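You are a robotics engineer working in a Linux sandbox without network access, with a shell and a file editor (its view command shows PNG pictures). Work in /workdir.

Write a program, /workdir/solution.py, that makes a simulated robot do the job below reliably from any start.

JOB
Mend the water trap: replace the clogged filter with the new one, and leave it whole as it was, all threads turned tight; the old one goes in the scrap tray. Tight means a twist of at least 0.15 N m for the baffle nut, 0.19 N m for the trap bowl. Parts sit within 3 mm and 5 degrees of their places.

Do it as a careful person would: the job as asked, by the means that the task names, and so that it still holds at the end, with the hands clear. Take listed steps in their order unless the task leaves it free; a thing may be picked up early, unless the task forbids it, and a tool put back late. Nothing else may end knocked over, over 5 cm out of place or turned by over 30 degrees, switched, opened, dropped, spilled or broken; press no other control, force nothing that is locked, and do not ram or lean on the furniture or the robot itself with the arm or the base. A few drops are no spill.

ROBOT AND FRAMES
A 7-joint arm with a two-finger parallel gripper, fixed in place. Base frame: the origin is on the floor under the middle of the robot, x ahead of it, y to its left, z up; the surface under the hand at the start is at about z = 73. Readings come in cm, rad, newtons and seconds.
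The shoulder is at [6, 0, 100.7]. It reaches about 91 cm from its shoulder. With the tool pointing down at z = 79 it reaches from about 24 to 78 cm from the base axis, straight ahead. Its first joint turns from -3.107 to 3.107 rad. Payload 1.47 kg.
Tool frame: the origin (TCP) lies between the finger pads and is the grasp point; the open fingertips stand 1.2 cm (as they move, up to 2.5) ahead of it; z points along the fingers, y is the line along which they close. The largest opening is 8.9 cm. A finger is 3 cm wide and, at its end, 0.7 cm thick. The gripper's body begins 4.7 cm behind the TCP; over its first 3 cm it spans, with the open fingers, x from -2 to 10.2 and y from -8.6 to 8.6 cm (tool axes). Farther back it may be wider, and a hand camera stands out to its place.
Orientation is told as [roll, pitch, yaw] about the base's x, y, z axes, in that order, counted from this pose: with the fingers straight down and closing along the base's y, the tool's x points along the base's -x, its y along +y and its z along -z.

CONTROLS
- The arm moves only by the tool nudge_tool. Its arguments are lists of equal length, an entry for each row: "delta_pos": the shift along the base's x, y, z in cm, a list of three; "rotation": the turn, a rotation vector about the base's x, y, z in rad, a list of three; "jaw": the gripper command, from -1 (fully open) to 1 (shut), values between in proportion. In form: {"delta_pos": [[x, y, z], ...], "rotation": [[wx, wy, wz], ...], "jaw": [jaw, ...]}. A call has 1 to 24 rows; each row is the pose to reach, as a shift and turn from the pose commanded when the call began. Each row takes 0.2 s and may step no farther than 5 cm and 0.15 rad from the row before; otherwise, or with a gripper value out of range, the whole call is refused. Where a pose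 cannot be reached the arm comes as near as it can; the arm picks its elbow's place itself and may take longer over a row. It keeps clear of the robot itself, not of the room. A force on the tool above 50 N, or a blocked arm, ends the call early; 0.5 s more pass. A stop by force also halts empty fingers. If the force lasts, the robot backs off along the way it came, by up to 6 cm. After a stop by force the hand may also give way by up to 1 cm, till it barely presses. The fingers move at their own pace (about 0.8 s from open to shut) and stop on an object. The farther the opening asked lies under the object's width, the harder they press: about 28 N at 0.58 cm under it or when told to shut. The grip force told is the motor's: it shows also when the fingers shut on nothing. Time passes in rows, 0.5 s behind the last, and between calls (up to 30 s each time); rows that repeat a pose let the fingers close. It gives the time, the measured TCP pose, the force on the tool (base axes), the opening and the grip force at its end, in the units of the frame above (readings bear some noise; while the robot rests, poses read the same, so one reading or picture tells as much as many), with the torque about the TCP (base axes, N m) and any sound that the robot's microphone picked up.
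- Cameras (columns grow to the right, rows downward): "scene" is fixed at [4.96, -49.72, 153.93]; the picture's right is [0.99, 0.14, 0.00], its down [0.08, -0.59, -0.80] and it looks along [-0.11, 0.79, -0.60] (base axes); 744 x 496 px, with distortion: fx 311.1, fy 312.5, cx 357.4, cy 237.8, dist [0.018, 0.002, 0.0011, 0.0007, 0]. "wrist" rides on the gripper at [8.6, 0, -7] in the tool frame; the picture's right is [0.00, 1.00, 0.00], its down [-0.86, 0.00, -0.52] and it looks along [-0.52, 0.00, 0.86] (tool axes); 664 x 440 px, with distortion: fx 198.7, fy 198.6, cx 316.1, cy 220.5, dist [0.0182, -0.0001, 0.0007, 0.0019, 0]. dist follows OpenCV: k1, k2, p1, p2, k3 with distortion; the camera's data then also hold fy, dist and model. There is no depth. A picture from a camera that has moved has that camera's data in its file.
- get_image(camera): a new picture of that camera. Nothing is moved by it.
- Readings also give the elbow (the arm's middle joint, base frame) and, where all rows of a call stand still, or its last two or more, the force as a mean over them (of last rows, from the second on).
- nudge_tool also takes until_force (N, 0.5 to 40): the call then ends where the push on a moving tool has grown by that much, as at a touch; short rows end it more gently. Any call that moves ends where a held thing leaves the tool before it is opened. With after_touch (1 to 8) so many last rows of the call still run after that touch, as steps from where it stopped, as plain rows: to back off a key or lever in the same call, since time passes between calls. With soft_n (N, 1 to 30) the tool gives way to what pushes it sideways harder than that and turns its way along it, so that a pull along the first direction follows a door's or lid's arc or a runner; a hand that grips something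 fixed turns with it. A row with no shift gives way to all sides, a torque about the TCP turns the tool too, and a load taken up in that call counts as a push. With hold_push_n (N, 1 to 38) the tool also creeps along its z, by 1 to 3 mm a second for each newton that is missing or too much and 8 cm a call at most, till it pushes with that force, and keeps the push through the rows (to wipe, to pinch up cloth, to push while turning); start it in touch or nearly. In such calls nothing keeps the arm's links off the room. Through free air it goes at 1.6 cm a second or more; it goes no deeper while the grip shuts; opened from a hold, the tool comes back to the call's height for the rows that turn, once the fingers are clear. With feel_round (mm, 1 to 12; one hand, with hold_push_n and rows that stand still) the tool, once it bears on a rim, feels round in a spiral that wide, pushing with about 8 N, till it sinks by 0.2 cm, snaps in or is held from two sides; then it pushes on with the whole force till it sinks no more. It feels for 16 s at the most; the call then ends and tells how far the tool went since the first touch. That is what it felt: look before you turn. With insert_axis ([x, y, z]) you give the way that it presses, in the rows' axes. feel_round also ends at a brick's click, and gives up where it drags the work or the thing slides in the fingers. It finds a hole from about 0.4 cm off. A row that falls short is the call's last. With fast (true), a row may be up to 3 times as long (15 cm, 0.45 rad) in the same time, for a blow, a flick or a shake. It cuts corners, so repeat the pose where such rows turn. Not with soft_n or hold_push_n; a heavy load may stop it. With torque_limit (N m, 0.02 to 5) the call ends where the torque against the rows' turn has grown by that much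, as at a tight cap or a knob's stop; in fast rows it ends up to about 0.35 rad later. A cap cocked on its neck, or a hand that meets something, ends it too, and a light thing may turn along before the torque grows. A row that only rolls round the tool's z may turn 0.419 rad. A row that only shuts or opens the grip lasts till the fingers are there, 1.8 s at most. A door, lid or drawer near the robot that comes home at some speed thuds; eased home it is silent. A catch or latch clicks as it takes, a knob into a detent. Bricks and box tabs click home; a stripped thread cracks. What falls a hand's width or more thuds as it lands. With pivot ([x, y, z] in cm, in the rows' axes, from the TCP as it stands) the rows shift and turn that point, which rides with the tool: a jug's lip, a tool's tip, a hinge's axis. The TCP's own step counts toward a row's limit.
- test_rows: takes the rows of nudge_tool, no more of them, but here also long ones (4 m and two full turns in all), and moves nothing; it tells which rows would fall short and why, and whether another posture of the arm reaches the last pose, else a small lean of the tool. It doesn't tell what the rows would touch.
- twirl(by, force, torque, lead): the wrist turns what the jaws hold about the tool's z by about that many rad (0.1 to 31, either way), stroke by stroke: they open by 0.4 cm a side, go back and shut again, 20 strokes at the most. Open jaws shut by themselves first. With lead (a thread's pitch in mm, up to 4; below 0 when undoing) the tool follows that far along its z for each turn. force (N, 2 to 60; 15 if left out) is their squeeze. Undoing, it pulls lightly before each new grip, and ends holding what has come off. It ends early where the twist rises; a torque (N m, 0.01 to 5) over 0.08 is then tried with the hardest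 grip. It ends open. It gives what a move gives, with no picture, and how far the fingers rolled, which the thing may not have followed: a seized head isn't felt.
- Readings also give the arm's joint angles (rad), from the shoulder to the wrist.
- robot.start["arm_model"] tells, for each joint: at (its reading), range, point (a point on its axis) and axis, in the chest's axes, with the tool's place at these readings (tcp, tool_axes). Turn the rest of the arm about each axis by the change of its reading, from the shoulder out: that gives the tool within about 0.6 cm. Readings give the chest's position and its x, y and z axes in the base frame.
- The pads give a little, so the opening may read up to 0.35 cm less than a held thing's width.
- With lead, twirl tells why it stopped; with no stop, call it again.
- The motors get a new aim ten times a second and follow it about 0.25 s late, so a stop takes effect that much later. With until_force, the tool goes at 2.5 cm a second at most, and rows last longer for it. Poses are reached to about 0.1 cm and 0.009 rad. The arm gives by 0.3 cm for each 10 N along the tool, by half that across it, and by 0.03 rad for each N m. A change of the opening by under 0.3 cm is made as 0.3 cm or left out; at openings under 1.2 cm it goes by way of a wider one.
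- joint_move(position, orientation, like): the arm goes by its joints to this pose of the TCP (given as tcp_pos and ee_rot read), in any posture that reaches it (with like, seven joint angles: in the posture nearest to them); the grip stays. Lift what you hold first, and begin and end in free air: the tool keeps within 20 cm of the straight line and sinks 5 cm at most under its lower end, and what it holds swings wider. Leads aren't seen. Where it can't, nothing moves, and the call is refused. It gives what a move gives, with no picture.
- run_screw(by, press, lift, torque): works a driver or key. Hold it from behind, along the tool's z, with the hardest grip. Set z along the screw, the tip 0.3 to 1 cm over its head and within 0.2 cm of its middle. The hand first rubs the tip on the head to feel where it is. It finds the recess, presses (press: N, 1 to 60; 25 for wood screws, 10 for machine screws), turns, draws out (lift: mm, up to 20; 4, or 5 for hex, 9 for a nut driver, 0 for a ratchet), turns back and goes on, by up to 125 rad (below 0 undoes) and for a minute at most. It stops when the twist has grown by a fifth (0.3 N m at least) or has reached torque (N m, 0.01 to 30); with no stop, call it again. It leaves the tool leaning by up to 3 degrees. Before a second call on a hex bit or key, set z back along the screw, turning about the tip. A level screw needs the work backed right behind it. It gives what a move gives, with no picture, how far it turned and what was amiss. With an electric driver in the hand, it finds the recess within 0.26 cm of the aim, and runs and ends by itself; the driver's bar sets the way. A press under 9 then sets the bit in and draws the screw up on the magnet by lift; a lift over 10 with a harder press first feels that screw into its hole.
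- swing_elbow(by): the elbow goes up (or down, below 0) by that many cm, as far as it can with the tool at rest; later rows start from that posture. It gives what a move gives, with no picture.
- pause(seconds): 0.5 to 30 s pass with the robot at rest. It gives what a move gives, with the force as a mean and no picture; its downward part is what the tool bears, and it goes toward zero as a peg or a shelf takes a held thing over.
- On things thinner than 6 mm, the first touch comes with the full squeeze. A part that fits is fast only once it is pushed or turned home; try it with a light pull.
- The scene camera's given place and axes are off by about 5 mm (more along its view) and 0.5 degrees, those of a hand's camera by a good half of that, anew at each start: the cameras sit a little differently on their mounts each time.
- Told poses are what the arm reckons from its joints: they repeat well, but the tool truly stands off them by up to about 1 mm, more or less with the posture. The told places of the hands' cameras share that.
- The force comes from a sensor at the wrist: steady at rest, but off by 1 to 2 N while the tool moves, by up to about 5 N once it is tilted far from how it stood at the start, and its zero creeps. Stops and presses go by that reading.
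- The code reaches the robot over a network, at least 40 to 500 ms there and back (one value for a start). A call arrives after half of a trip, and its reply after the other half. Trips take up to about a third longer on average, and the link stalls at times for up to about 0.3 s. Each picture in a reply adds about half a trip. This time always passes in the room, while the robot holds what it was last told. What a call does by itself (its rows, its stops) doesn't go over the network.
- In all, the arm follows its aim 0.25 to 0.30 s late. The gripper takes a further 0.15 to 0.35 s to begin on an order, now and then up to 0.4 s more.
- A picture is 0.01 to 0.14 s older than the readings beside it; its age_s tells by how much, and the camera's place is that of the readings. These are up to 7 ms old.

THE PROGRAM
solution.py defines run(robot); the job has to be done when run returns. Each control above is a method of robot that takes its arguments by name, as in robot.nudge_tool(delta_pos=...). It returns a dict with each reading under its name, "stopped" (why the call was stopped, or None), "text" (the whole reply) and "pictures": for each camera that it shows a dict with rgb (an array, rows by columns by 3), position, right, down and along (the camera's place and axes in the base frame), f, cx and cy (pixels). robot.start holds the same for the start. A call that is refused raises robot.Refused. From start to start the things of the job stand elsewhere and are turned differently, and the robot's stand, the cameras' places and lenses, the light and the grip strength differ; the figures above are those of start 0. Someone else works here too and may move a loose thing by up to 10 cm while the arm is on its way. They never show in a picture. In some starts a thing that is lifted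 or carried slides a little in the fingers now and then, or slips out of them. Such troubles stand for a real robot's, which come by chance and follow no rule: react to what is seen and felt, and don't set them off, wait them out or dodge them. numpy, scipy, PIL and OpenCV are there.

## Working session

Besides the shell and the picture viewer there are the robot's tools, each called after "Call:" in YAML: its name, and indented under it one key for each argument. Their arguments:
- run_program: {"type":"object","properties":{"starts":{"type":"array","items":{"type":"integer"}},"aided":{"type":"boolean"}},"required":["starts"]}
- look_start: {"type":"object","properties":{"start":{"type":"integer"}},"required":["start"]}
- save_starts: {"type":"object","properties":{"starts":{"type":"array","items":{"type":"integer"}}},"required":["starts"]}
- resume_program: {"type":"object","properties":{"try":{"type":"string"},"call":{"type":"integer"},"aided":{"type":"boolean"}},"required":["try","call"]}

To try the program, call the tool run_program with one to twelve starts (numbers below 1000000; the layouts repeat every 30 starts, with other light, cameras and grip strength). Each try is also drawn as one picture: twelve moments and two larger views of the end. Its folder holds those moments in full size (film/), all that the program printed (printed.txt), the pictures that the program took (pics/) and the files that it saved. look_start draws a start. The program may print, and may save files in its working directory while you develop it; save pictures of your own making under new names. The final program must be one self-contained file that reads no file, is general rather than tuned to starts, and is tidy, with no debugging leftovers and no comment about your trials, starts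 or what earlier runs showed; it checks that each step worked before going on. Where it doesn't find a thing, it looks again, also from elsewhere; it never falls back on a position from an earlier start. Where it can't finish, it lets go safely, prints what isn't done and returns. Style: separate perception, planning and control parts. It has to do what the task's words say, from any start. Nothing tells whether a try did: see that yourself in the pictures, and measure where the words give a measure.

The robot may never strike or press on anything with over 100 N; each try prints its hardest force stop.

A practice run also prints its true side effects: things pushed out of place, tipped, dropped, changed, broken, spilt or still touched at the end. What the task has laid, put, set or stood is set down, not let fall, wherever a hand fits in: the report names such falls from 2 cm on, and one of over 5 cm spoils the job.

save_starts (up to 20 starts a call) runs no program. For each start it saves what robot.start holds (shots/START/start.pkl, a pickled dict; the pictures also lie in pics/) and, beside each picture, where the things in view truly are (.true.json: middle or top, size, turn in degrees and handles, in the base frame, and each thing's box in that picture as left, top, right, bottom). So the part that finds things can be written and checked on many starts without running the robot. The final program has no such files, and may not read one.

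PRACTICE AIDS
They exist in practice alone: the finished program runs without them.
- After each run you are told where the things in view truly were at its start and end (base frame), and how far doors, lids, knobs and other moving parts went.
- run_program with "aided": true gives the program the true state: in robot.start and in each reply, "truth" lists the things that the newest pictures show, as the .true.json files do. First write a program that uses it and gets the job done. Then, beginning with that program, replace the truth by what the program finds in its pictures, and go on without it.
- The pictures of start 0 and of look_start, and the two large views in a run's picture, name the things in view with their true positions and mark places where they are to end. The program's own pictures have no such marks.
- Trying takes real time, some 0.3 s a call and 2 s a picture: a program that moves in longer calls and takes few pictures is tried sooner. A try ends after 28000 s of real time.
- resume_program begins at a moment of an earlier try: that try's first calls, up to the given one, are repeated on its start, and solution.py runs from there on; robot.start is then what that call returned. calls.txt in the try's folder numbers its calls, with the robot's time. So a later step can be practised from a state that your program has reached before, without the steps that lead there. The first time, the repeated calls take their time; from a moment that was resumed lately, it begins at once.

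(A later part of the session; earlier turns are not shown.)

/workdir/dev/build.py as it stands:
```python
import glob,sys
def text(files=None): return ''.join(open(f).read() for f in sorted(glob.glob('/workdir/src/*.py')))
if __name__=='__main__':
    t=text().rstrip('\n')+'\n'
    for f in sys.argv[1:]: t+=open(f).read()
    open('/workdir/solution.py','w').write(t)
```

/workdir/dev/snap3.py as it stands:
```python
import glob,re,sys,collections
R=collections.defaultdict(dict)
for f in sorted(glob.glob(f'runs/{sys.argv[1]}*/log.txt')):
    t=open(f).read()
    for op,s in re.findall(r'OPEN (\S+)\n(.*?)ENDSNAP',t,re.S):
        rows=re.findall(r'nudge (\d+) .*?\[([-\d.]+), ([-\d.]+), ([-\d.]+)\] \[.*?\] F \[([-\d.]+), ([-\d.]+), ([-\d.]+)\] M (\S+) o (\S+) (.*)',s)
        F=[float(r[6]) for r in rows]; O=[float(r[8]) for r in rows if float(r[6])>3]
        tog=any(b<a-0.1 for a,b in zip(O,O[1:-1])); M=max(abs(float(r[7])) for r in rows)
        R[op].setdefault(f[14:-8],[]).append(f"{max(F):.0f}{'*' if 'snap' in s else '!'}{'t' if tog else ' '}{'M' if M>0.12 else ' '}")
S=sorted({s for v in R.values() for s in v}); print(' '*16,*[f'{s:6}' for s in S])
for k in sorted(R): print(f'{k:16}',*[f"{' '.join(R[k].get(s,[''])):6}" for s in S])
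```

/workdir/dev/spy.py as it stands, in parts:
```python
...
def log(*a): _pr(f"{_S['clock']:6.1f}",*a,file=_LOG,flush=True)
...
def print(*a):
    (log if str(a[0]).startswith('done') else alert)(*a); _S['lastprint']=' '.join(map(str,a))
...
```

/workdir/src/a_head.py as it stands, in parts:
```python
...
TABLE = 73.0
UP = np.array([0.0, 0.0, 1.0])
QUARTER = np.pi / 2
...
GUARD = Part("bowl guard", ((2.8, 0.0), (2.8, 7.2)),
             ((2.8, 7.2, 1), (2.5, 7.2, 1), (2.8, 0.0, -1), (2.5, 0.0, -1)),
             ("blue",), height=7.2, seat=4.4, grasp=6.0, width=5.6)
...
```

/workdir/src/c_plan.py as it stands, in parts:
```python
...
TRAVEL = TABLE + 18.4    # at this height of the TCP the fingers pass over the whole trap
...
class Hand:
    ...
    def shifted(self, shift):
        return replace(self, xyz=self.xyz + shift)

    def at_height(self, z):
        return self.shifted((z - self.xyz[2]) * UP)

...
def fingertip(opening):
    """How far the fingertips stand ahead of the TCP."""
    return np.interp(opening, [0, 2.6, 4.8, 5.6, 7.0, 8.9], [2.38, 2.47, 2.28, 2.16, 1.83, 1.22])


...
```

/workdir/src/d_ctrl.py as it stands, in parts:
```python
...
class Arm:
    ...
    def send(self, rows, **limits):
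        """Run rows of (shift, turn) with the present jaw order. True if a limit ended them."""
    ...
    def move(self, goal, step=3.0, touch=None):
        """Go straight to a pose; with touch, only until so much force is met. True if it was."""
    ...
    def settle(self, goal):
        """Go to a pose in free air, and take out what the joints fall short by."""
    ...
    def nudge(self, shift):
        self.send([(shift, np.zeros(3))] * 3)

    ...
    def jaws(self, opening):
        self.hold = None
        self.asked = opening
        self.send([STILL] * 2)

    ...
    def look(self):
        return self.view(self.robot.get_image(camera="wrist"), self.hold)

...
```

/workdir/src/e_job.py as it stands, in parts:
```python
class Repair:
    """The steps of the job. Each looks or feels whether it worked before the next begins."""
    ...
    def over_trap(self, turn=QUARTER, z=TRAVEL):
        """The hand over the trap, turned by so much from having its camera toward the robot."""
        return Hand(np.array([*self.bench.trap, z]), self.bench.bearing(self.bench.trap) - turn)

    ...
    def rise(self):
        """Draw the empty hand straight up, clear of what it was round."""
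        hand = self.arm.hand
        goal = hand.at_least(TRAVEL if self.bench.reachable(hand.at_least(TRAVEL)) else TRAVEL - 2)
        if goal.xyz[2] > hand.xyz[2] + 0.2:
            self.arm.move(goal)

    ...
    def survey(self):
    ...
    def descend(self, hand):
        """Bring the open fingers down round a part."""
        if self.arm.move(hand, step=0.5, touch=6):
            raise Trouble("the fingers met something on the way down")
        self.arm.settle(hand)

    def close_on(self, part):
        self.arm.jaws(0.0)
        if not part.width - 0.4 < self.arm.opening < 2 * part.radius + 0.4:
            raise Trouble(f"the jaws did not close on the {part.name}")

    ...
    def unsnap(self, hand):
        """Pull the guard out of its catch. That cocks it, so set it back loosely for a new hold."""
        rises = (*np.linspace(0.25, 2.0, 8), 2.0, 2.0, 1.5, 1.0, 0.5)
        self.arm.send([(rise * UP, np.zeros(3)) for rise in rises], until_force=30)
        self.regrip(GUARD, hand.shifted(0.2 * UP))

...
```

```bash
cd /workdir; grep -n "##" runs/026_start64/log.txt | cut -c1-200 | tail -8; grep -B8 -A4 "passed its" runs/026_start64/log.txt | cut -c1-220 | head -30; echo; grep -n "##" runs/026_start48/log.txt | cut -c1-200 | tail -4;  awk '/lower_onto_trap.bowlguard/{c++} c==1' runs/026_start48/log.txt | head -70 | cut -c1-200
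```

```text
250: 386.9 ## DROP clogged filter at [48.93, 22.46, 87.9] None
253: 389.4 ## trouble: the clogged filter slipped out of the fingers
362: 518.3 ## MOVED bowl guard [60.5, 10.8, 76.6] -> [66.2, 12.9, 76.6] tilt 0 tcp [54.59, 16.93, 81.7] ['approach']
381: 538.6 ## MOVED baffle nut [46.0, 6.9, 74.7] -> [45.7, 6.7, 74.3] tilt 103 tcp [47.51, 4.99, 75.71] ['put_down']
411: 572.4 ## MOVED baffle nut [46.0, 7.0, 74.1] -> [45.9, 7.0, 73.7] tilt 0 tcp [46.3, 5.34, 76.0] ['put_down']
437: 594.0 ## ['start_thread.bafflenut'] stopped in row 2: the force on the tool passed its limit at 50 N (the readings are from after the stop); the commanded pose is now the measured one []
438: 594.0 ## trouble: the hand met something
449: 605.3 ## slide baffle nut [ 0.06 -0.   -0.23] tilt 4 tcp [46.02, 6.98, 76.22]
 583.8 >> lower_onto_trap.bafflenut call 342
 585.7      343 nudge 5  [45.84, 7.03, 85.19] [-0.002, -1.394] F [-0.2, -0.2, -0.3] M -0.01 o 2.4 q7 -1.74  
 585.7   in hand baffle nut [ 0.02 -0.04 -2.19] 0
 588.8      344 nudge 12  [63.96, 25.19, 87.85] [0.0, -0.191] F [-0.4, -0.5, -0.3] M 0.0 o 2.4 q7 -2.154  
 590.1      345 nudge 3 {'until_force': 4} [64.03, 25.2, 86.98] [0.0, -0.192] F [-0.3, -0.2, -0.1] M 0.0 o 2.4 q7 -2.15  
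 591.1      346 nudge 2  [63.92, 25.19, 86.98] [0.0, -0.192] F [0.0, -0.1, 0.2] M 0.0 o 2.4 q7 -2.149  
 593.0      347 nudge 9 {'until_force': 4} [64.02, 25.1, 86.07] [0.001, -0.188] F [0.2, -0.5, -3.2] M -0.02 o 2.4 q7 -2.15 in row 6: the force on the tool changed by as much a 
 593.0 >> start_thread.bafflenut call 347
 594.0      348 nudge 3  [64.01, 25.09, 86.27] [-0.002, -0.19] F [0.0, 0.9, 1.8] M -0.01 o 2.45 q7 -2.145 in row 2: the force on the tool passed its limit at  
 594.0 ## ['start_thread.bafflenut'] stopped in row 2: the force on the tool passed its limit at 50 N (the readings are from after the stop); the commanded pose is now the measured one []
 594.0 ## trouble: the hand met something
 594.0 > recover.bafflenut call 348
 594.0 >> empty_hand call 348
 594.0 >>> lift_off call 348

410: 589.7 ## MOVED baffle nut [36.5, 29.5, 74.0] -> [36.4, 29.6, 73.7] tilt 0 tcp [35.48, 30.58, 76.22] ['put_down']
599: 886.5 ## slide trap bowl [-0.    0.09 -0.38] tilt 0 tcp [69.08, 29.92, 91.49]
603: 890.2 ## has_slid trap bowl [ 0.   -0.    0.99]
774:1183.0 ## trouble: the guard does not snap in
1056.7 >> lower_onto_trap.bowlguard call 573
1059.0      574 nudge 6  [58.05, 16.0, 93.1] [0.0, -1.272] F [-0.6, 0.0, -1.2] M -0.01 o 5.54 q7 -1.506  
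1059.0   in hand bowl guard [-0.11 -0.02 -2.5 ] 0
1061.3      575 nudge 7  [68.12, 29.53, 95.37] [0.001, -1.119] F [-0.8, 0.1, -0.9] M 0.0 o 5.54 q7 -1.504  
1063.5      576 nudge 7 {'until_force': 5} [69.03, 29.96, 92.17] [0.002, -1.119] F [-0.7, 0.0, -0.9] M 0.0 o 5.54 q7 -1.503  
1064.7      577 nudge 2  [69.0, 30.0, 92.1] [-0.002, -1.117] F [-0.7, 0.0, -1.2] M -0.01 o 5.54 q7 -1.506  
1070.9      579 nudge 24 {'until_force': 4} [68.99, 29.93, 85.0] [0.002, -1.119] F [-0.9, 0.1, -1.1] M -0.01 o 5.54 q7 -1.482  
1073.1      580 nudge 8 {'until_force': 4} [68.99, 29.95, 83.62] [0.004, -1.117] F [-1.0, 0.0, 0.3] M -0.01 o 5.54 q7 -1.48 in row 7: the force on the tool changed by as much a 
1074.9      581 nudge 2  [68.98, 29.95, 83.62] [-0.005, -1.117] F [-0.87, 0.18, -0.26] M -0.01 o 7.2 q7 -1.475  
1076.5      582 nudge 4  [69.0, 30.04, 91.4] [-0.002, -1.117] F [-0.9, 0.1, -0.9] M -0.01 o 7.2 q7 -1.501  
1076.5 >> snap_home call 582
1078.3      583 nudge 2  [69.01, 30.03, 91.41] [-0.002, -1.117] F [-0.79, 0.07, -0.61] M -0.01 o 5.18 q7 -1.501  
1079.7      584 nudge 3  [68.98, 29.89, 88.31] [-0.001, -1.124] F [-1.0, 0.0, -0.4] M 0.0 o 5.18 q7 -1.485  
1080.9      585 nudge 2  [69.03, 29.96, 88.32] [0.003, -1.124] F [-0.8, 0.1, -0.3] M -0.01 o 5.18 q7 -1.484  
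1083.8      586 nudge 14 {'until_force': 2} [69.0, 29.95, 86.98] [0.003, -1.124] F [-0.6, 0.3, -0.1] M 0.0 o 5.18 q7 -1.482 in row 11: the force on the tool changed by as much  
1085.3      587 nudge 3  [69.01, 29.96, 86.96] [0.002, -1.126] F [-1.28, 0.0, 3.02] M 0.0 o 5.18 q7 -1.48  
1086.7      588 nudge 3  [69.05, 29.98, 86.94] [0.002, -1.126] F [-1.79, -0.07, 6.34] M -0.01 o 5.26 q7 -1.48  
1088.9      589 nudge 3  [69.1, 29.97, 86.9] [0.002, -1.128] F [-3.32, -1.08, 9.71] M 0.0 o 5.33 q7 -1.478  
1091.7      590 nudge 3  [69.12, 30.0, 86.98] [0.0, -1.133] F [-4.26, -1.62, 12.49] M 0.0 o 4.97 q7 -1.473  
1093.5      591 nudge 3  [69.14, 30.03, 87.03] [-0.001, -1.131] F [-4.3, -1.4, 3.2] M -0.02 o 5.11 q7 -1.475 in row 1: the held thing left the tool; the commande 
1094.9      592 nudge 3  [69.2, 30.07, 86.95] [-0.003, -1.131] F [-1.35, 0.04, 3.31] M -0.01 o 5.26 q7 -1.473  
1096.3      593 nudge 3  [69.17, 30.03, 86.91] [-0.002, -1.131] F [-2.26, -0.03, 6.82] M -0.01 o 5.33 q7 -1.473  
1097.8      594 nudge 3  [69.21, 30.06, 86.9] [-0.002, -1.133] F [-3.44, -0.91, 10.24] M -0.01 o 5.36 q7 -1.473  
1099.2      595 nudge 3  [69.17, 30.01, 86.87] [-0.002, -1.133] F [-5.18, -1.5, 13.47] M -0.01 o 5.4 q7 -1.473  
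1100.6      596 nudge 3  [69.18, 30.02, 86.84] [-0.001, -1.133] F [-6.3, -2.39, 16.31] M -0.01 o 5.44 q7 -1.473  
1103.0      597 nudge 3  [69.11, 30.01, 86.98] [0.0, -1.131] F [-9.08, -3.81, 21.18] M -0.02 o 4.97 q7 -1.475  
1105.2      598 nudge 3  [69.05, 29.98, 86.64] [-0.004, -1.133] F [-9.86, -4.37, 23.74] M 0.0 o 5.72 q7 -1.471  
1106.5      599 nudge 3  [69.13, 30.0, 87.0] [0.003, -1.135] F [-3.4, -0.9, 4.2] M -0.02 o 4.97 q7 -1.475 in row 1: the held thing left the tool; the commande 
1107.8      600 nudge 3  [69.27, 30.06, 86.98] [0.002, -1.134] F [-2.21, -0.49, 6.04] M -0.01 o 5.29 q7 -1.471  
1109.4      601 nudge 3  [69.17, 30.04, 90.88] [0.002, -1.134] F [-0.7, -0.1, -0.7] M -0.02 o 5.18 q7 -1.487  
1111.0      602 nudge 2  [69.17, 30.04, 90.9] [0.002, -1.134] F [-0.66, 0.01, -0.76] M -0.01 o 7.2 q7 -1.487  
1112.2      603 nudge 2  [69.2, 30.06, 91.44] [0.002, -1.134] F [-0.8, 0.2, -0.6] M -0.01 o 7.2 q7 -1.489  
1114.1      604 nudge 2  [69.2, 30.04, 91.41] [0.002, -1.134] F [-0.76, 0.19, -0.7] M -0.01 o 5.33 q7 -1.489  
1115.5      605 nudge 3  [69.0, 29.93, 88.23] [0.0, -1.126] F [-0.8, 0.4, -0.7] M -0.01 o 5.33 q7 -1.484  
1116.7      606 nudge 2  [69.08, 29.99, 88.34] [0.0, -1.126] F [-0.7, 0.2, -0.4] M -0.01 o 5.33 q7 -1.485  
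1118.0      607 nudge 2  [69.02, 29.91, 88.3] [0.005, -1.128] F [-0.7, 0.3, -0.7] M -0.01 o 5.33 q7 -1.484  
1121.2      608 nudge 14 {'until_force': 2} [69.04, 30.02, 86.96] [0.0, -1.126] F [-0.8, 0.2, 0.0] M -0.01 o 5.33 q7 -1.48 in row 12: the force on the tool changed by as much  
1122.6      609 nudge 3  [69.05, 29.97, 86.93] [0.0, -1.127] F [-1.18, 0.18, 2.97] M -0.01 o 5.33 q7 -1.478  
1124.0      610 nudge 3  [69.09, 29.99, 86.87] [0.0, -1.127] F [-3.04, -0.91, 6.42] M -0.01 o 5.4 q7 -1.478  
1126.4      611 nudge 3  [69.09, 29.97, 86.88] [-0.003, -1.131] F [-3.11, -0.8, 9.07] M -0.01 o 5.26 q7 -1.473  
1129.2      612 nudge 3  [69.08, 29.98, 87.04] [-0.002, -1.133] F [-3.38, -1.24, 11.48] M -0.01 o 4.82 q7 -1.475 in row 3: the held thing left the tool; the commande 
1130.6      613 nudge 3  [69.12, 30.03, 86.88] [-0.002, -1.133] F [-1.06, -0.32, 4.16] M -0.01 o 5.4 q7 -1.475  
1132.0      614 nudge 3  [69.11, 30.02, 86.84] [-0.002, -1.133] F [-1.86, -0.7, 7.06] M -0.01 o 5.44 q7 -1.475  
1134.5      615 nudge 3  [69.05, 29.98, 86.51] [0.0, -1.135] F [-3.15, -1.49, 10.31] M -0.01 o 6.12 q7 -1.473  
1136.9      616 nudge 3  [69.1, 30.05, 86.72] [0.0, -1.131] F [-4.33, -1.88, 14.11] M -0.01 o 6.16 q7 -1.478 in row 3: the held thing left the tool; the commande 
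1138.4      617 nudge 3  [69.13, 30.09, 86.9] [0.002, -1.131] F [-1.29, -0.23, 4.54] M -0.01 o 5.33 q7 -1.478  
1139.8      618 nudge 3  [69.09, 30.07, 86.86] [0.002, -1.131] F [-2.18, -0.24, 7.61] M -0.02 o 5.36 q7 -1.478  
1141.2      619 nudge 3  [69.11, 30.06, 86.82] [0.002, -1.131] F [-3.24, -0.96, 10.47] M -0.01 o 5.4 q7 -1.478  
1143.2      620 nudge 3  [69.14, 30.09, 86.96] [0.002, -1.134] F [-4.99, -2.03, 15.18] M -0.01 o 5.04 q7 -1.475  
1144.5      621 nudge 3  [69.16, 30.09, 86.95] [0.002, -1.134] F [-5.15, -1.64, 18.47] M -0.01 o 5.08 q7 -1.475  
1145.9      622 nudge 3  [69.17, 30.09, 86.93] [0.003, -1.134] F [-6.18, -2.03, 21.93] M -0.01 o 5.11 q7 -1.477  
1147.2      623 nudge 3  [69.14, 30.0, 89.3] [0.0, -1.133] F [-0.7, 0.4, -1.0] M -0.01 o 5.29 q7 -1.482 in row 3: the held thing left the tool; the commande 
1148.8      624 nudge 2  [69.13, 30.01, 89.29] [-0.002, -1.133] F [-0.79, -0.02, -0.71] M -0.01 o 7.2 q7 -1.482  
1150.2      625 nudge 2  [69.12, 30.06, 91.33] [-0.002, -1.131] F [-0.9, 0.0, -1.0] M 0.0 o 7.2 q7 -1.491  
1152.0      626 nudge 2  [69.13, 30.03, 91.38] [-0.002, -1.133] F [-0.79, -0.03, -0.54] M -0.01 o 5.08 q7 -1.491  
1153.4      627 nudge 3  [68.99, 29.96, 88.37] [0.003, -1.124] F [-0.8, 0.0, -0.6] M -0.01 o 5.08 q7 -1.485  
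1156.7      628 nudge 15 {'until_force': 2} [69.01, 29.96, 87.0] [0.003, -1.124] F [-0.9, 0.2, 0.0] M -0.01 o 5.08 q7 -1.484 in row 13: the force on the tool changed by as much  
1158.1      629 nudge 3  [69.02, 29.97, 86.99] [0.003, -1.124] F [-1.35, -0.09, 2.96] M -0.01 o 5.11 q7 -1.482  
1159.5      630 nudge 3  [69.06, 29.98, 86.97] [0.002, -1.124] F [-1.83, -0.37, 6.18] M -0.01 o 5.15 q7 -1.482  
1160.9      631 nudge 3  [69.07, 29.99, 86.96] [-0.002, -1.133] F [-2.32, -0.36, 9.04] M -0.01 o 5.15 q7 -1.473  
1163.5      632 nudge 3  [69.03, 29.99, 87.02] [-0.003, -1.134] F [-4.39, -1.49, 12.95] M 0.0 o 4.72 q7 -1.47  
1165.5      633 nudge 3  [69.03, 29.95, 86.9] [0.002, -1.129] F [-5.47, -1.93, 13.81] M 0.0 o 5.18 q7 -1.478 in row 3: the held thing left the tool; the commande 
1167.6      634 nudge 3  [69.03, 29.93, 86.84] [0.0, -1.129] F [-1.89, -0.44, 7.69] M -0.01 o 5.29 q7 -1.477  
1170.4      635 nudge 3  [69.1, 29.97, 87.02] [0.002, -1.129] F [-3.23, -1.23, 11.44] M -0.01 o 4.79 q7 -1.48 in row 3: the held thing left the tool; the commande 
1172.4      636 nudge 3  [69.04, 29.95, 86.33] [0.002, -1.129] F [-0.97, 0.09, -0.35] M 0.0 o 5.51 q7 -1.478  
1173.8      637 nudge 3  [69.06, 29.96, 86.33] [0.002, -1.129] F [-1.7, -0.26, 3.19] M -0.01 o 5.51 q7 -1.478  
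1175.3      638 nudge 3  [69.05, 29.97, 86.32] [0.0, -1.129] F [-2.16, -1.25, 6.56] M 0.0 o 5.51 q7 -1.477  
1176.7      639 nudge 3  [69.14, 29.97, 86.28] [0.0, -1.129] F [-3.45, -1.42, 9.39] M 0.0 o 5.51 q7 -1.477  
1178.1      640 nudge 3  [69.13, 29.97, 86.25] [0.002, -1.131] F [-3.62, -1.38, 12.02] M 0.0 o 5.51 q7 -1.475  
1179.5      641 nudge 3  [69.08, 29.97, 85.62] [0.002, -1.129] F [-2.68, -0.87, 8.68] M -0.01 o 5.47 q7 -1.475  
```

```bash
cd /workdir; grep -ho "passed its limit at [0-9]* N" runs/0*/log.txt | sort | uniq -c; cat > dev/e11.py <<'E'

def _snap(r,mode):
    arm=r.arm; arm.heard=''
    arm.jaws(5.2)
    rim = r.over_trap(z=TABLE + GUARD.seat + GUARD.height + fingertip(arm.opening))
    arm.settle(rim.shifted(1.5 * UP))
    zero = arm.force
    arm.move(rim.shifted(-0.6 * UP), step=0.15, touch=2)
    slid_off=False
    if mode in 'AB':
        for _ in range(14):
            slid_off = arm.hand.xyz[2] < rim.xyz[2] - 0.8
            if "snap" in arm.heard or slid_off or arm.force[2] - zero[2] > 40: break
            if mode=='B': arm.asked=arm.opening
            arm.nudge(-0.3 * UP)
    elif mode=='C':
        arm.send([(-0.12*(i+1)*UP,np.zeros(3)) for i in range(24)],until_force=34)
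    elif mode=='D':
        for depth in (1.7,2.3,2.9):
            arm.send([(-z*UP,np.zeros(3)) for z in (*np.linspace(0.2,depth,10),depth,depth,depth/2,-0.3)])
            if "snap" in arm.heard: break
            arm.move(rim.shifted(-0.6 * UP), step=0.15, touch=2)
    slid_off = arm.hand.xyz[2] < rim.xyz[2] - 0.8
    if not slid_off: arm.move(arm.hand.at_height(TRAVEL))
    arm.jaws(7.2); r.rise()
    return 'snap' in arm.heard
def _exp(robot):
    r=Repair(robot); r.find=lambda *a:None; r.survey(); arm=r.arm; ok=True
    for c in range(16):
        mode='BCDA'[c%4]
        try:
            if ok:
                arm.jaws(7.2); hand=r.over_trap(QUARTER,TABLE+GUARD.seat+GUARD.grasp); arm.settle(hand.at_height(TRAVEL-1)); r.descend(hand); r.close_on(GUARD); r.unsnap(hand); arm.jaws(7.2); r.rise()
            log('OPEN',mode); ok=_snap(r,mode); log('ENDSNAP'); arm.look(); log('YAW',_S['T']['trap bowl']['yaw'])
        except Trouble as t: print('trouble',t); log('ENDSNAP'); arm.jaws(7.2); r.rise()
_run=_exp
def alert(*a): log('##',*a)
E
python3 dev/build.py dev/spy.py dev/e11.py; python3 -c "import solution"
```

```text
      4 passed its limit at 50 N
      1 passed its limit at 55 N
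      1 passed its limit at 57 N
      1 passed its limit at 75 N
```

Call:
run_program:
  starts: [48,114,69,84,117,66]
  aided: true

```text
start 48: the program ran to its end; ended at 661 s after 356 calls; force stops 0; side effects: none; picture: runs/027_start48/film.png
truly, at the start (base frame, cm): new filter middle [59.3, 30.6, 74.7], turned -4.0 degrees; baffle nut middle [69.0, 30.0, 83.3], turned -90.0 degrees; trap bowl middle [69.0, 30.0, 82.8], turned -90.0 degrees; bowl guard middle [69.0, 30.0, 81.0], turned -90.0 degrees; scrap tray top [51.2, 30.0, 73.4], turned -90.0 degrees
truly, at the end (base frame, cm): new filter middle [59.3, 30.6, 74.7], turned -4.0 degrees; baffle nut middle [69.0, 30.0, 83.3], turned -90.0 degrees; trap bowl middle [69.0, 30.0, 82.8], turned -90.0 degrees; bowl guard middle [69.0, 30.0, 81.1], turned -79.0 degrees; scrap tray top [51.2, 30.0, 73.4], turned -90.0 degrees; scrap tray middle [51.2, 30.0, 74.1], turned -90.0 degrees; water trap leaflet middle [81.3, 1.1, 86.3], turned -76.0 degrees
END  660.5 calls 356 cpu 7

start 114: the program ran to its end; ended at 630 s after 392 calls; force stops 0; side effects: none; picture: runs/027_start114/film.png
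truly, at the start (base frame, cm): new filter middle [58.6, 25.4, 74.7], turned -84.0 degrees; baffle nut middle [69.0, 30.0, 83.3], turned -90.0 degrees; trap bowl middle [69.0, 30.0, 82.8], turned -90.0 degrees; bowl guard middle [69.0, 30.0, 81.0], turned -90.0 degrees; clogged filter middle [69.0, 30.0, 80.9], turned -90.0 degrees; scrap tray top [49.6, 28.5, 73.4], turned -161.0 degrees
truly, at the end (base frame, cm): new filter middle [58.6, 25.4, 74.7], turned -84.0 degrees; baffle nut middle [69.0, 30.0, 83.3], turned -90.0 degrees; trap bowl middle [69.0, 30.0, 82.8], turned -89.0 degrees; bowl guard middle [69.0, 30.0, 81.0], turned -79.0 degrees; scrap tray top [49.6, 28.5, 73.4], turned -161.0 degrees; scrap tray middle [49.6, 28.5, 74.1], turned -161.0 degrees; water trap leaflet middle [81.5, -0.2, 86.3], turned -102.0 degrees
END  629.4 calls 392 cpu 7

start 69: the program ran to its end; ended at 627 s after 391 calls; force stops 1, the hardest at 52 N; side effects: none; picture: runs/027_start69/film.png
truly, at the start (base frame, cm): new filter middle [54.6, 33.4, 74.7], turned -152.0 degrees; baffle nut middle [64.0, 30.0, 83.3], turned -90.0 degrees; trap bowl middle [64.0, 30.0, 82.8], turned -90.0 degrees; bowl guard middle [64.0, 30.0, 81.0], turned -90.0 degrees; scrap tray top [46.2, 30.0, 73.4], turned -90.0 degrees; scrap tray middle [46.2, 30.0, 74.1], turned -90.0 degrees; water trap leaflet middle [83.1, 22.2, 86.3], turned -95.0 degrees
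truly, at the end (base frame, cm): new filter middle [54.6, 33.4, 74.7], turned -152.0 degrees; baffle nut middle [64.0, 30.0, 83.3], turned -90.0 degrees; trap bowl middle [64.0, 30.0, 82.8], turned -89.0 degrees; bowl guard middle [64.0, 30.0, 81.0], turned -78.0 degrees; scrap tray top [46.2, 30.0, 73.4], turned -90.0 degrees; water trap leaflet middle [83.1, 22.2, 86.3], turned -95.0 degrees; scrap tray middle [46.2, 30.0, 74.1], turned -90.0 degrees
END trouble the hand met something 626.7 calls 391 cpu 7

start 84: the program ran to its end; ended at 487 s after 296 calls; force stops 0; side effects: none; picture: runs/027_start84/film.png
truly, at the start (base frame, cm): new filter middle [58.6, 25.4, 74.7], turned -84.0 degrees; baffle nut middle [69.0, 30.0, 83.3], turned -90.0 degrees; trap bowl middle [69.0, 30.0, 82.8], turned -90.0 degrees; bowl guard middle [69.0, 30.0, 81.0], turned -90.0 degrees; scrap tray top [49.6, 28.5, 73.4], turned -161.0 degrees; scrap tray middle [49.6, 28.5, 74.1], turned -161.0 degrees
truly, at the end (base frame, cm): new filter middle [58.6, 25.4, 74.7], turned -84.0 degrees; baffle nut middle [69.0, 30.0, 83.3], turned -90.0 degrees; trap bowl middle [69.0, 30.0, 82.8], turned -90.0 degrees; bowl guard middle [69.0, 30.0, 81.0], turned -81.0 degrees; clogged filter middle [69.0, 30.0, 80.9], turned -90.0 degrees; scrap tray top [49.6, 28.5, 73.4], turned -161.0 degrees; scrap tray middle [49.6, 28.5, 74.1], turned -161.0 degrees; water trap leaflet middle [81.5, -0.2, 86.3], turned -102.0 degrees
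END  486.4 calls 296 cpu 7

start 117: the program ran to its end; ended at 735 s after 402 calls; force stops 0; side effects: none; picture: runs/027_start117/film.png
truly, at the start (base frame, cm): new filter middle [54.5, 18.1, 74.7], turned -36.0 degrees; baffle nut middle [64.0, 15.0, 83.3], turned -90.0 degrees; trap bowl middle [64.0, 15.0, 82.8], turned -90.0 degrees; bowl guard middle [64.0, 15.0, 81.0], turned -90.0 degrees; scrap tray top [46.7, 10.6, 73.4], turned 88.0 degrees; scrap tray middle [46.7, 10.6, 74.1], turned 88.0 degrees
truly, at the end (base frame, cm): new filter middle [54.5, 18.1, 74.7], turned -36.0 degrees; baffle nut middle [64.0, 15.0, 83.3], turned -90.0 degrees; trap bowl middle [64.0, 15.0, 82.8], turned -90.0 degrees; bowl guard middle [64.0, 15.0, 81.0], turned -90.0 degrees; scrap tray top [46.7, 10.6, 73.4], turned 88.0 degrees; scrap tray middle [46.7, 10.6, 74.1], turned 88.0 degrees; water trap leaflet middle [77.9, -15.7, 86.3], turned -80.0 degrees
END  733.9 calls 402 cpu 7

start 66: the program ran to its end; ended at 637 s after 373 calls; force stops 0; side effects: none; picture: runs/027_start66/film.png
truly, at the start (base frame, cm): new filter middle [77.9, 9.5, 74.7], turned -60.0 degrees; baffle nut middle [69.0, 5.0, 83.3], turned -90.0 degrees; trap bowl middle [69.0, 5.0, 82.8], turned -90.0 degrees; bowl guard middle [69.0, 5.0, 81.0], turned -90.0 degrees; clogged filter middle [69.0, 5.0, 80.9], turned -90.0 degrees; scrap tray top [58.2, 6.9, 73.4], turned 95.0 degrees
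truly, at the end (base frame, cm): new filter middle [77.9, 9.5, 74.7], turned -60.0 degrees; baffle nut middle [69.0, 5.0, 83.3], turned -90.0 degrees; trap bowl middle [69.0, 5.0, 82.8], turned -90.0 degrees; bowl guard middle [69.0, 5.0, 81.0], turned -101.0 degrees; scrap tray top [58.2, 6.9, 73.4], turned 95.0 degrees; scrap tray middle [58.2, 6.9, 74.1], turned 95.0 degrees; water trap leaflet middle [87.1, -21.3, 86.3], turned -97.0 degrees
END  637.1 calls 373 cpu 7
```

```bash
cd /workdir; sed -i 's/{s:6}/{s:24}/; s/:6}" for s/:24}" for s/' dev/snap3.py; python3 dev/snap3.py 027; grep -h YAW runs/027_start69/log.txt | awk '{printf "%s ",$3}'; echo; awk '/OPEN B/{c++} c==1' runs/027_start48/log.txt | head -75 | cut -c1-200; grep -B3 -A2 "passed its" runs/027_start69/log.txt | cut -c1-200; grep -l "limit at 75" runs/*/log.txt
```

```text
                 114                      117                      48                       66                       69                       84                      
A                25*t  18*t  16!t  17*t   26*   26*   27*   26*    25*t  24*t  24!t  24!t   28*t  32*   29*   29*    25*   27*t  27*t  28*t   34!t  31!t  41!t  31!tM 
B                19*   20*   18*   14!    26*   26*   26*   22*    22!   19!   18!   18!    25!   28*   25!   22!    21!   18*   19*t  24*    23*   23!   23!   23!   
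C                0*   30*   3*   3*       4*   4*   2*   2*        2*   32*   1*   31*      4!   4*   4*   3*        11*   4*   3*   4*       3*   3!   6!   4!       
D                1*   1*   0*   0*        1*   1*   1*   1*        1*   1*   0*   0*        1*   1*   0*   1*        0*   0*   1*   1*        1*   1!   1!   1!       
-90.0 -90.0 -90.0 -90.0 -90.0 -90.0 -90.0 -90.0 -90.0 -90.0 -90.0 -90.0 -90.0 -90.0 -89.0 
  41.4 OPEN B
  43.2      22 nudge 2  [69.06, 29.94, 91.37] [-0.002, -1.133] F [0.08, 0.11, 0.05] M 0.01 o 5.18 q7 -1.616  
  44.6      23 nudge 3  [69.01, 29.93, 88.35] [0.006, -1.126] F [0.0, -0.1, 0.1] M 0.0 o 5.18 q7 -1.649  
  47.7      24 nudge 15 {'until_force': 2} [69.02, 29.93, 87.0] [0.0, -1.126] F [0.1, -0.2, 0.6] M 0.0 o 5.18 q7 -1.648 in row 12: the force on the tool changed by as much  
  49.1      25 nudge 3  [69.05, 29.94, 86.98] [0.0, -1.126] F [-0.92, -0.57, 3.58] M 0.0 o 5.18 q7 -1.648  
  50.5      26 nudge 3  [69.09, 29.97, 86.95] [0.0, -1.126] F [-1.84, -1.06, 6.86] M 0.0 o 5.29 q7 -1.648  
  51.9      27 nudge 3  [69.1, 29.98, 86.94] [0.0, -1.124] F [-2.85, -1.56, 9.65] M 0.0 o 5.29 q7 -1.648  
  53.3      28 nudge 3  [69.07, 29.97, 86.93] [-0.002, -1.124] F [-2.3, -1.34, 12.92] M 0.01 o 5.33 q7 -1.648  
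  54.7      29 nudge 3  [69.11, 29.97, 86.86] [-0.002, -1.124] F [-3.72, -1.95, 16.16] M 0.0 o 5.4 q7 -1.646  
  56.1      30 nudge 3  [69.08, 29.96, 86.83] [-0.002, -1.124] F [-4.17, -2.25, 19.73] M 0.01 o 5.44 q7 -1.648  
  58.3      31 nudge 3  [68.91, 29.82, 86.06] [0.0, -1.128] F [-6.2, -3.12, 22.33] M -0.02 o 6.8 q7 -1.646  
  60.5      32 nudge 3  [68.82, 29.82, 85.53] [0.004, -1.131] F [-9.84, -4.81, 14.25] M -0.02 o 7.27 q7 -1.646  
  63.7      33 nudge 2  [68.85, 29.8, 85.94] [0.004, -1.131] F [0.22, 0.08, 0.26] M 0.0 o 7.2 q7 -1.644  
  65.1      34 nudge 3  [69.04, 29.99, 90.09] [0.002, -1.129] F [-0.5, 0.0, 0.0] M 0.0 o 7.2 q7 -1.634  
  65.1 ENDSNAP
  65.1 YAW -90.0
  65.1 OPEN C
  67.5      36 nudge 2  [69.04, 29.97, 90.04] [0.002, -1.129] F [0.04, -0.05, -0.05] M 0.0 o 5.18 q7 -1.634  
  68.8      37 nudge 2  [68.99, 29.93, 88.28] [-0.003, -1.12] F [0.1, -0.1, 0.3] M 0.0 o 5.18 q7 -1.642  
  70.0      38 nudge 2  [69.0, 29.92, 88.29] [-0.003, -1.131] F [-0.1, 0.0, 0.0] M 0.0 o 5.18 q7 -1.634  
  73.1      39 nudge 14 {'until_force': 2} [69.09, 30.02, 86.95] [-0.003, -1.131] F [0.1, -0.1, 0.2] M 0.0 o 5.18 q7 -1.634 in row 11: the force on the tool changed by as much  
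  78.8      40 nudge 24 {'until_force': 34} [69.05, 29.99, 86.9] [0.005, -1.127] F [-4.1, -1.7, 2.1] M 0.0 o 4.79 q7 -1.637 in row 24: the force on the tool changed by as much  ['heard: snap']
  80.2      41 nudge 3  [69.07, 29.91, 91.29] [0.005, -1.127] F [0.0, -0.2, 0.0] M 0.0 o 5.18 q7 -1.625  
  82.0      42 nudge 2  [69.07, 29.92, 91.33] [0.005, -1.127] F [0.0, -0.08, 0.07] M 0.0 o 7.2 q7 -1.625  
  82.0 ENDSNAP
  82.0 YAW -90.0
  83.8      44 nudge 2  [69.07, 29.92, 91.33] [0.005, -1.127] F [0.02, -0.05, 0.08] M 0.0 o 7.2 q7 -1.625  
  85.0      45 nudge 2  [69.08, 29.97, 90.39] [-0.004, -1.129] F [0.0, 0.1, -0.2] M 0.0 o 7.2 q7 -1.623  
  88.6      46 nudge 14 {'until_force': 6} [69.02, 30.0, 83.4] [-0.003, -1.127] F [0.3, -0.1, 0.4] M 0.0 o 7.2 q7 -1.632  
  90.8      47 nudge 2  [68.98, 30.05, 83.35] [0.004, -1.127] F [0.26, 1.65, -0.02] M -0.03 o 5.54 q7 -1.634  
  90.8 > unsnap call 47
  94.2      48 nudge 13 {'until_force': 30} [69.01, 29.98, 83.88] [0.004, -1.127] F [-0.1, 0.1, -0.5] M 0.0 o 5.54 q7 -1.632  ['heard: pop']
  95.8      49 nudge 2  [69.02, 29.97, 83.9] [0.004, -1.127] F [-0.15, 0.03, -0.13] M 0.0 o 7.2 q7 -1.632  
  96.8      50 nudge 1  [69.02, 29.98, 83.9] [0.004, -1.127] F [-0.2, 0.0, 0.0] M 0.0 o 7.2 q7 -1.632  
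  98.2      51 nudge 2  [68.97, 29.99, 83.63] [-0.004, -1.127] F [-0.5, 0.1, 0.1] M 0.0 o 7.2 q7 -1.63  
 100.4      52 nudge 2  [68.98, 29.93, 83.61] [-0.004, -1.127] F [-0.19, 0.11, 0.01] M 0.0 o 5.54 q7 -1.63  
 102.0      53 nudge 2  [68.98, 29.93, 83.61] [-0.004, -1.127] F [-0.21, 0.04, -0.11] M 0.0 o 7.16 q7 -1.63  
 103.5      54 nudge 4  [68.97, 29.92, 91.45] [-0.004, -1.127] F [0.5, 0.2, -0.4] M -0.01 o 7.16 q7 -1.613  
 103.5 OPEN D
 105.2      55 nudge 2  [68.95, 29.93, 91.37] [-0.003, -1.127] F [0.04, 0.11, -0.18] M 0.0 o 5.15 q7 -1.613  
 106.7      56 nudge 3  [69.04, 29.97, 88.34] [0.002, -1.127] F [0.2, 0.0, -0.2] M -0.01 o 5.15 q7 -1.618  
 109.8      57 nudge 15 {'until_force': 2} [69.06, 29.96, 86.96] [0.004, -1.127] F [0.0, -0.1, 0.5] M -0.01 o 5.18 q7 -1.62 in row 12: the force on the tool changed by as much  
 114.2      58 nudge 14  [69.01, 29.92, 87.24] [0.002, -1.126] F [0.1, 0.0, -0.4] M 0.0 o 5.26 q7 -1.62  
 115.9      59 nudge 7 {'until_force': 2} [69.09, 29.94, 86.95] [-0.002, -1.129] F [0.0, -0.1, 0.4] M 0.0 o 5.26 q7 -1.614 in row 5: the force on the tool changed by as much a 
 120.1      60 nudge 14  [69.01, 29.97, 87.15] [-0.002, -1.129] F [-0.2, 0.0, -0.5] M 0.0 o 5.15 q7 -1.613  
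 121.8      61 nudge 7 {'until_force': 2} [69.05, 30.01, 86.98] [-0.002, -1.129] F [0.1, 0.1, 0.9] M 0.0 o 5.15 q7 -1.611 in row 5: the force on the tool changed by as much a 
 126.0      62 nudge 14  [69.01, 29.96, 87.25] [-0.002, -1.129] F [0.1, 0.1, -0.2] M 0.0 o 5.26 q7 -1.607  ['heard: snap']
 127.7      63 nudge 3  [69.04, 29.96, 91.38] [-0.002, -1.129] F [0.2, 0.3, -0.4] M -0.01 o 5.26 q7 -1.6  
 129.2      64 nudge 2  [69.03, 29.98, 91.47] [-0.002, -1.129] F [0.07, 0.06, -0.12] M 0.0 o 7.24 q7 -1.6  
 129.2 ENDSNAP
 129.2 YAW -90.0
 131.0      66 nudge 2  [69.03, 29.98, 91.47] [-0.002, -1.129] F [0.07, 0.03, -0.15] M 0.0 o 7.24 q7 -1.6  
 132.2      67 nudge 2  [69.0, 29.92, 90.34] [-0.002, -1.129] F [0.0, 0.1, -0.1] M 0.01 o 7.24 q7 -1.602  
 133.5      68 nudge 2  [69.06, 30.0, 90.44] [0.005, -1.129] F [0.2, 0.1, -0.4] M 0.0 o 7.24 q7 -1.604  
 134.8      69 nudge 2  [69.09, 29.95, 90.4] [-0.003, -1.12] F [-0.1, -0.1, -0.1] M 0.0 o 7.24 q7 -1.611  
 138.6      70 nudge 15 {'until_force': 6} [69.0, 29.95, 83.44] [-0.002, -1.129] F [0.2, 0.2, -0.1] M 0.0 o 7.24 q7 -1.606  
 140.7      71 nudge 2  [69.03, 29.94, 83.39] [0.004, -1.129] F [0.72, 0.68, -0.05] M -0.01 o 5.54 q7 -1.607  
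 140.7 > unsnap call 71
 144.2      72 nudge 13 {'until_force': 30} [68.98, 29.91, 83.86] [0.004, -1.129] F [0.2, 0.1, -0.9] M 0.0 o 5.54 q7 -1.606  ['heard: pop']
 145.7      73 nudge 2  [68.97, 29.91, 83.85] [0.004, -1.129] F [0.08, -0.03, -0.4] M 0.0 o 7.16 q7 -1.606  
 146.7      74 nudge 1  [68.97, 29.91, 83.84] [0.004, -1.129] F [0.1, 0.1, -0.3] M 0.0 o 7.16 q7 -1.606  
 147.9      75 nudge 2  [69.02, 30.01, 83.63] [0.004, -1.129] F [0.0, 0.1, -0.1] M 0.01 o 7.16 q7 -1.606  
 150.3      76 nudge 2  [69.06, 29.95, 83.68] [-0.004, -1.131] F [0.12, -0.4, -0.11] M 0.0 o 5.51 q7 -1.6  
 152.1      77 nudge 2  [69.06, 29.95, 83.68] [-0.004, -1.131] F [0.21, -0.15, -0.27] M -0.01 o 7.16 q7 -1.6  
 153.7      78 nudge 4  [69.03, 29.97, 91.37] [-0.004, -1.131] F [-0.2, 0.1, -0.6] M 0.0 o 7.16 q7 -1.59  
 153.7 OPEN A
 155.3      79 nudge 2  [69.04, 29.97, 91.41] [-0.004, -1.131] F [0.01, 0.08, -0.46] M 0.0 o 5.15 q7 -1.59  
 156.7      80 nudge 3  [69.01, 29.94, 88.29] [0.002, -1.124] F [0.2, 0.1, 0.0] M 0.0 o 5.15 q7 -1.602  
 159.7      81 nudge 14 {'until_force': 2} [69.02, 29.93, 86.99] [0.002, -1.124] F [0.0, 0.3, 0.2] M 0.0 o 5.15 q7 -1.602 in row 11: the force on the tool changed by as much  
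 161.1      82 nudge 3  [69.06, 29.93, 86.97] [0.0, -1.124] F [-0.85, -0.46, 3.42] M 0.0 o 5.18 q7 -1.602  
 162.5      83 nudge 3  [69.08, 29.92, 86.94] [0.0, -1.124] F [-1.5, -0.72, 6.81] M 0.0 o 5.26 q7 -1.602  
 163.9      84 nudge 3  [69.1, 29.91, 86.92] [0.0, -1.124] F [-2.61, -1.21, 10.41] M 0.01 o 5.29 q7 -1.602  
 166.1      85 nudge 3  [69.15, 29.98, 86.94] [-0.005, -1.124] F [-3.4, -1.78, 12.94] M -0.01 o 5.04 q7 -1.599  
 167.4      86 nudge 3  [69.15, 29.98, 86.93] [-0.006, -1.126] F [-3.53, -1.86, 17.11] M 0.0 o 5.08 q7 -1.599  
 168.9      87 nudge 3  [69.15, 29.99, 86.91] [-0.006, -1.124] F [-4.55, -2.39, 20.44] M 0.0 o 5.11 q7 -1.599  
 345.0      216 nudge 3  [64.08, 30.08, 86.94] [-0.007, -1.089] F [-2.01, -0.93, 10.08] M 0.0 o 5.28 q7 -1.501  
 347.2      217 nudge 3  [64.08, 30.11, 87.0] [-0.007, -1.089] F [-4.24, -1.96, 13.61] M -0.01 o 4.96 q7 -1.499  
 349.5      218 nudge 3  [64.01, 30.03, 86.98] [0.0, -1.09] F [-7.74, -4.22, 18.97] M -0.04 o 4.8 q7 -1.503 in row 3: the held thing left the tool; the commande ['heard: snap']
 350.7      219 nudge 3  [64.0, 30.06, 87.93] [-0.002, -1.091] F [-0.3, 0.2, 3.5] M 0.0 o 4.0 q7 -1.501 in row 3: the force on the tool passed its limit at  
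 350.7 ## [] stopped in row 3: the force on the tool passed its limit at 52 N (the readings are from after the stop); the commanded pose is now the measured one []
 350.7 ## trouble the hand met something
 350.7 ENDSNAP
runs/014_start36/log.txt
```

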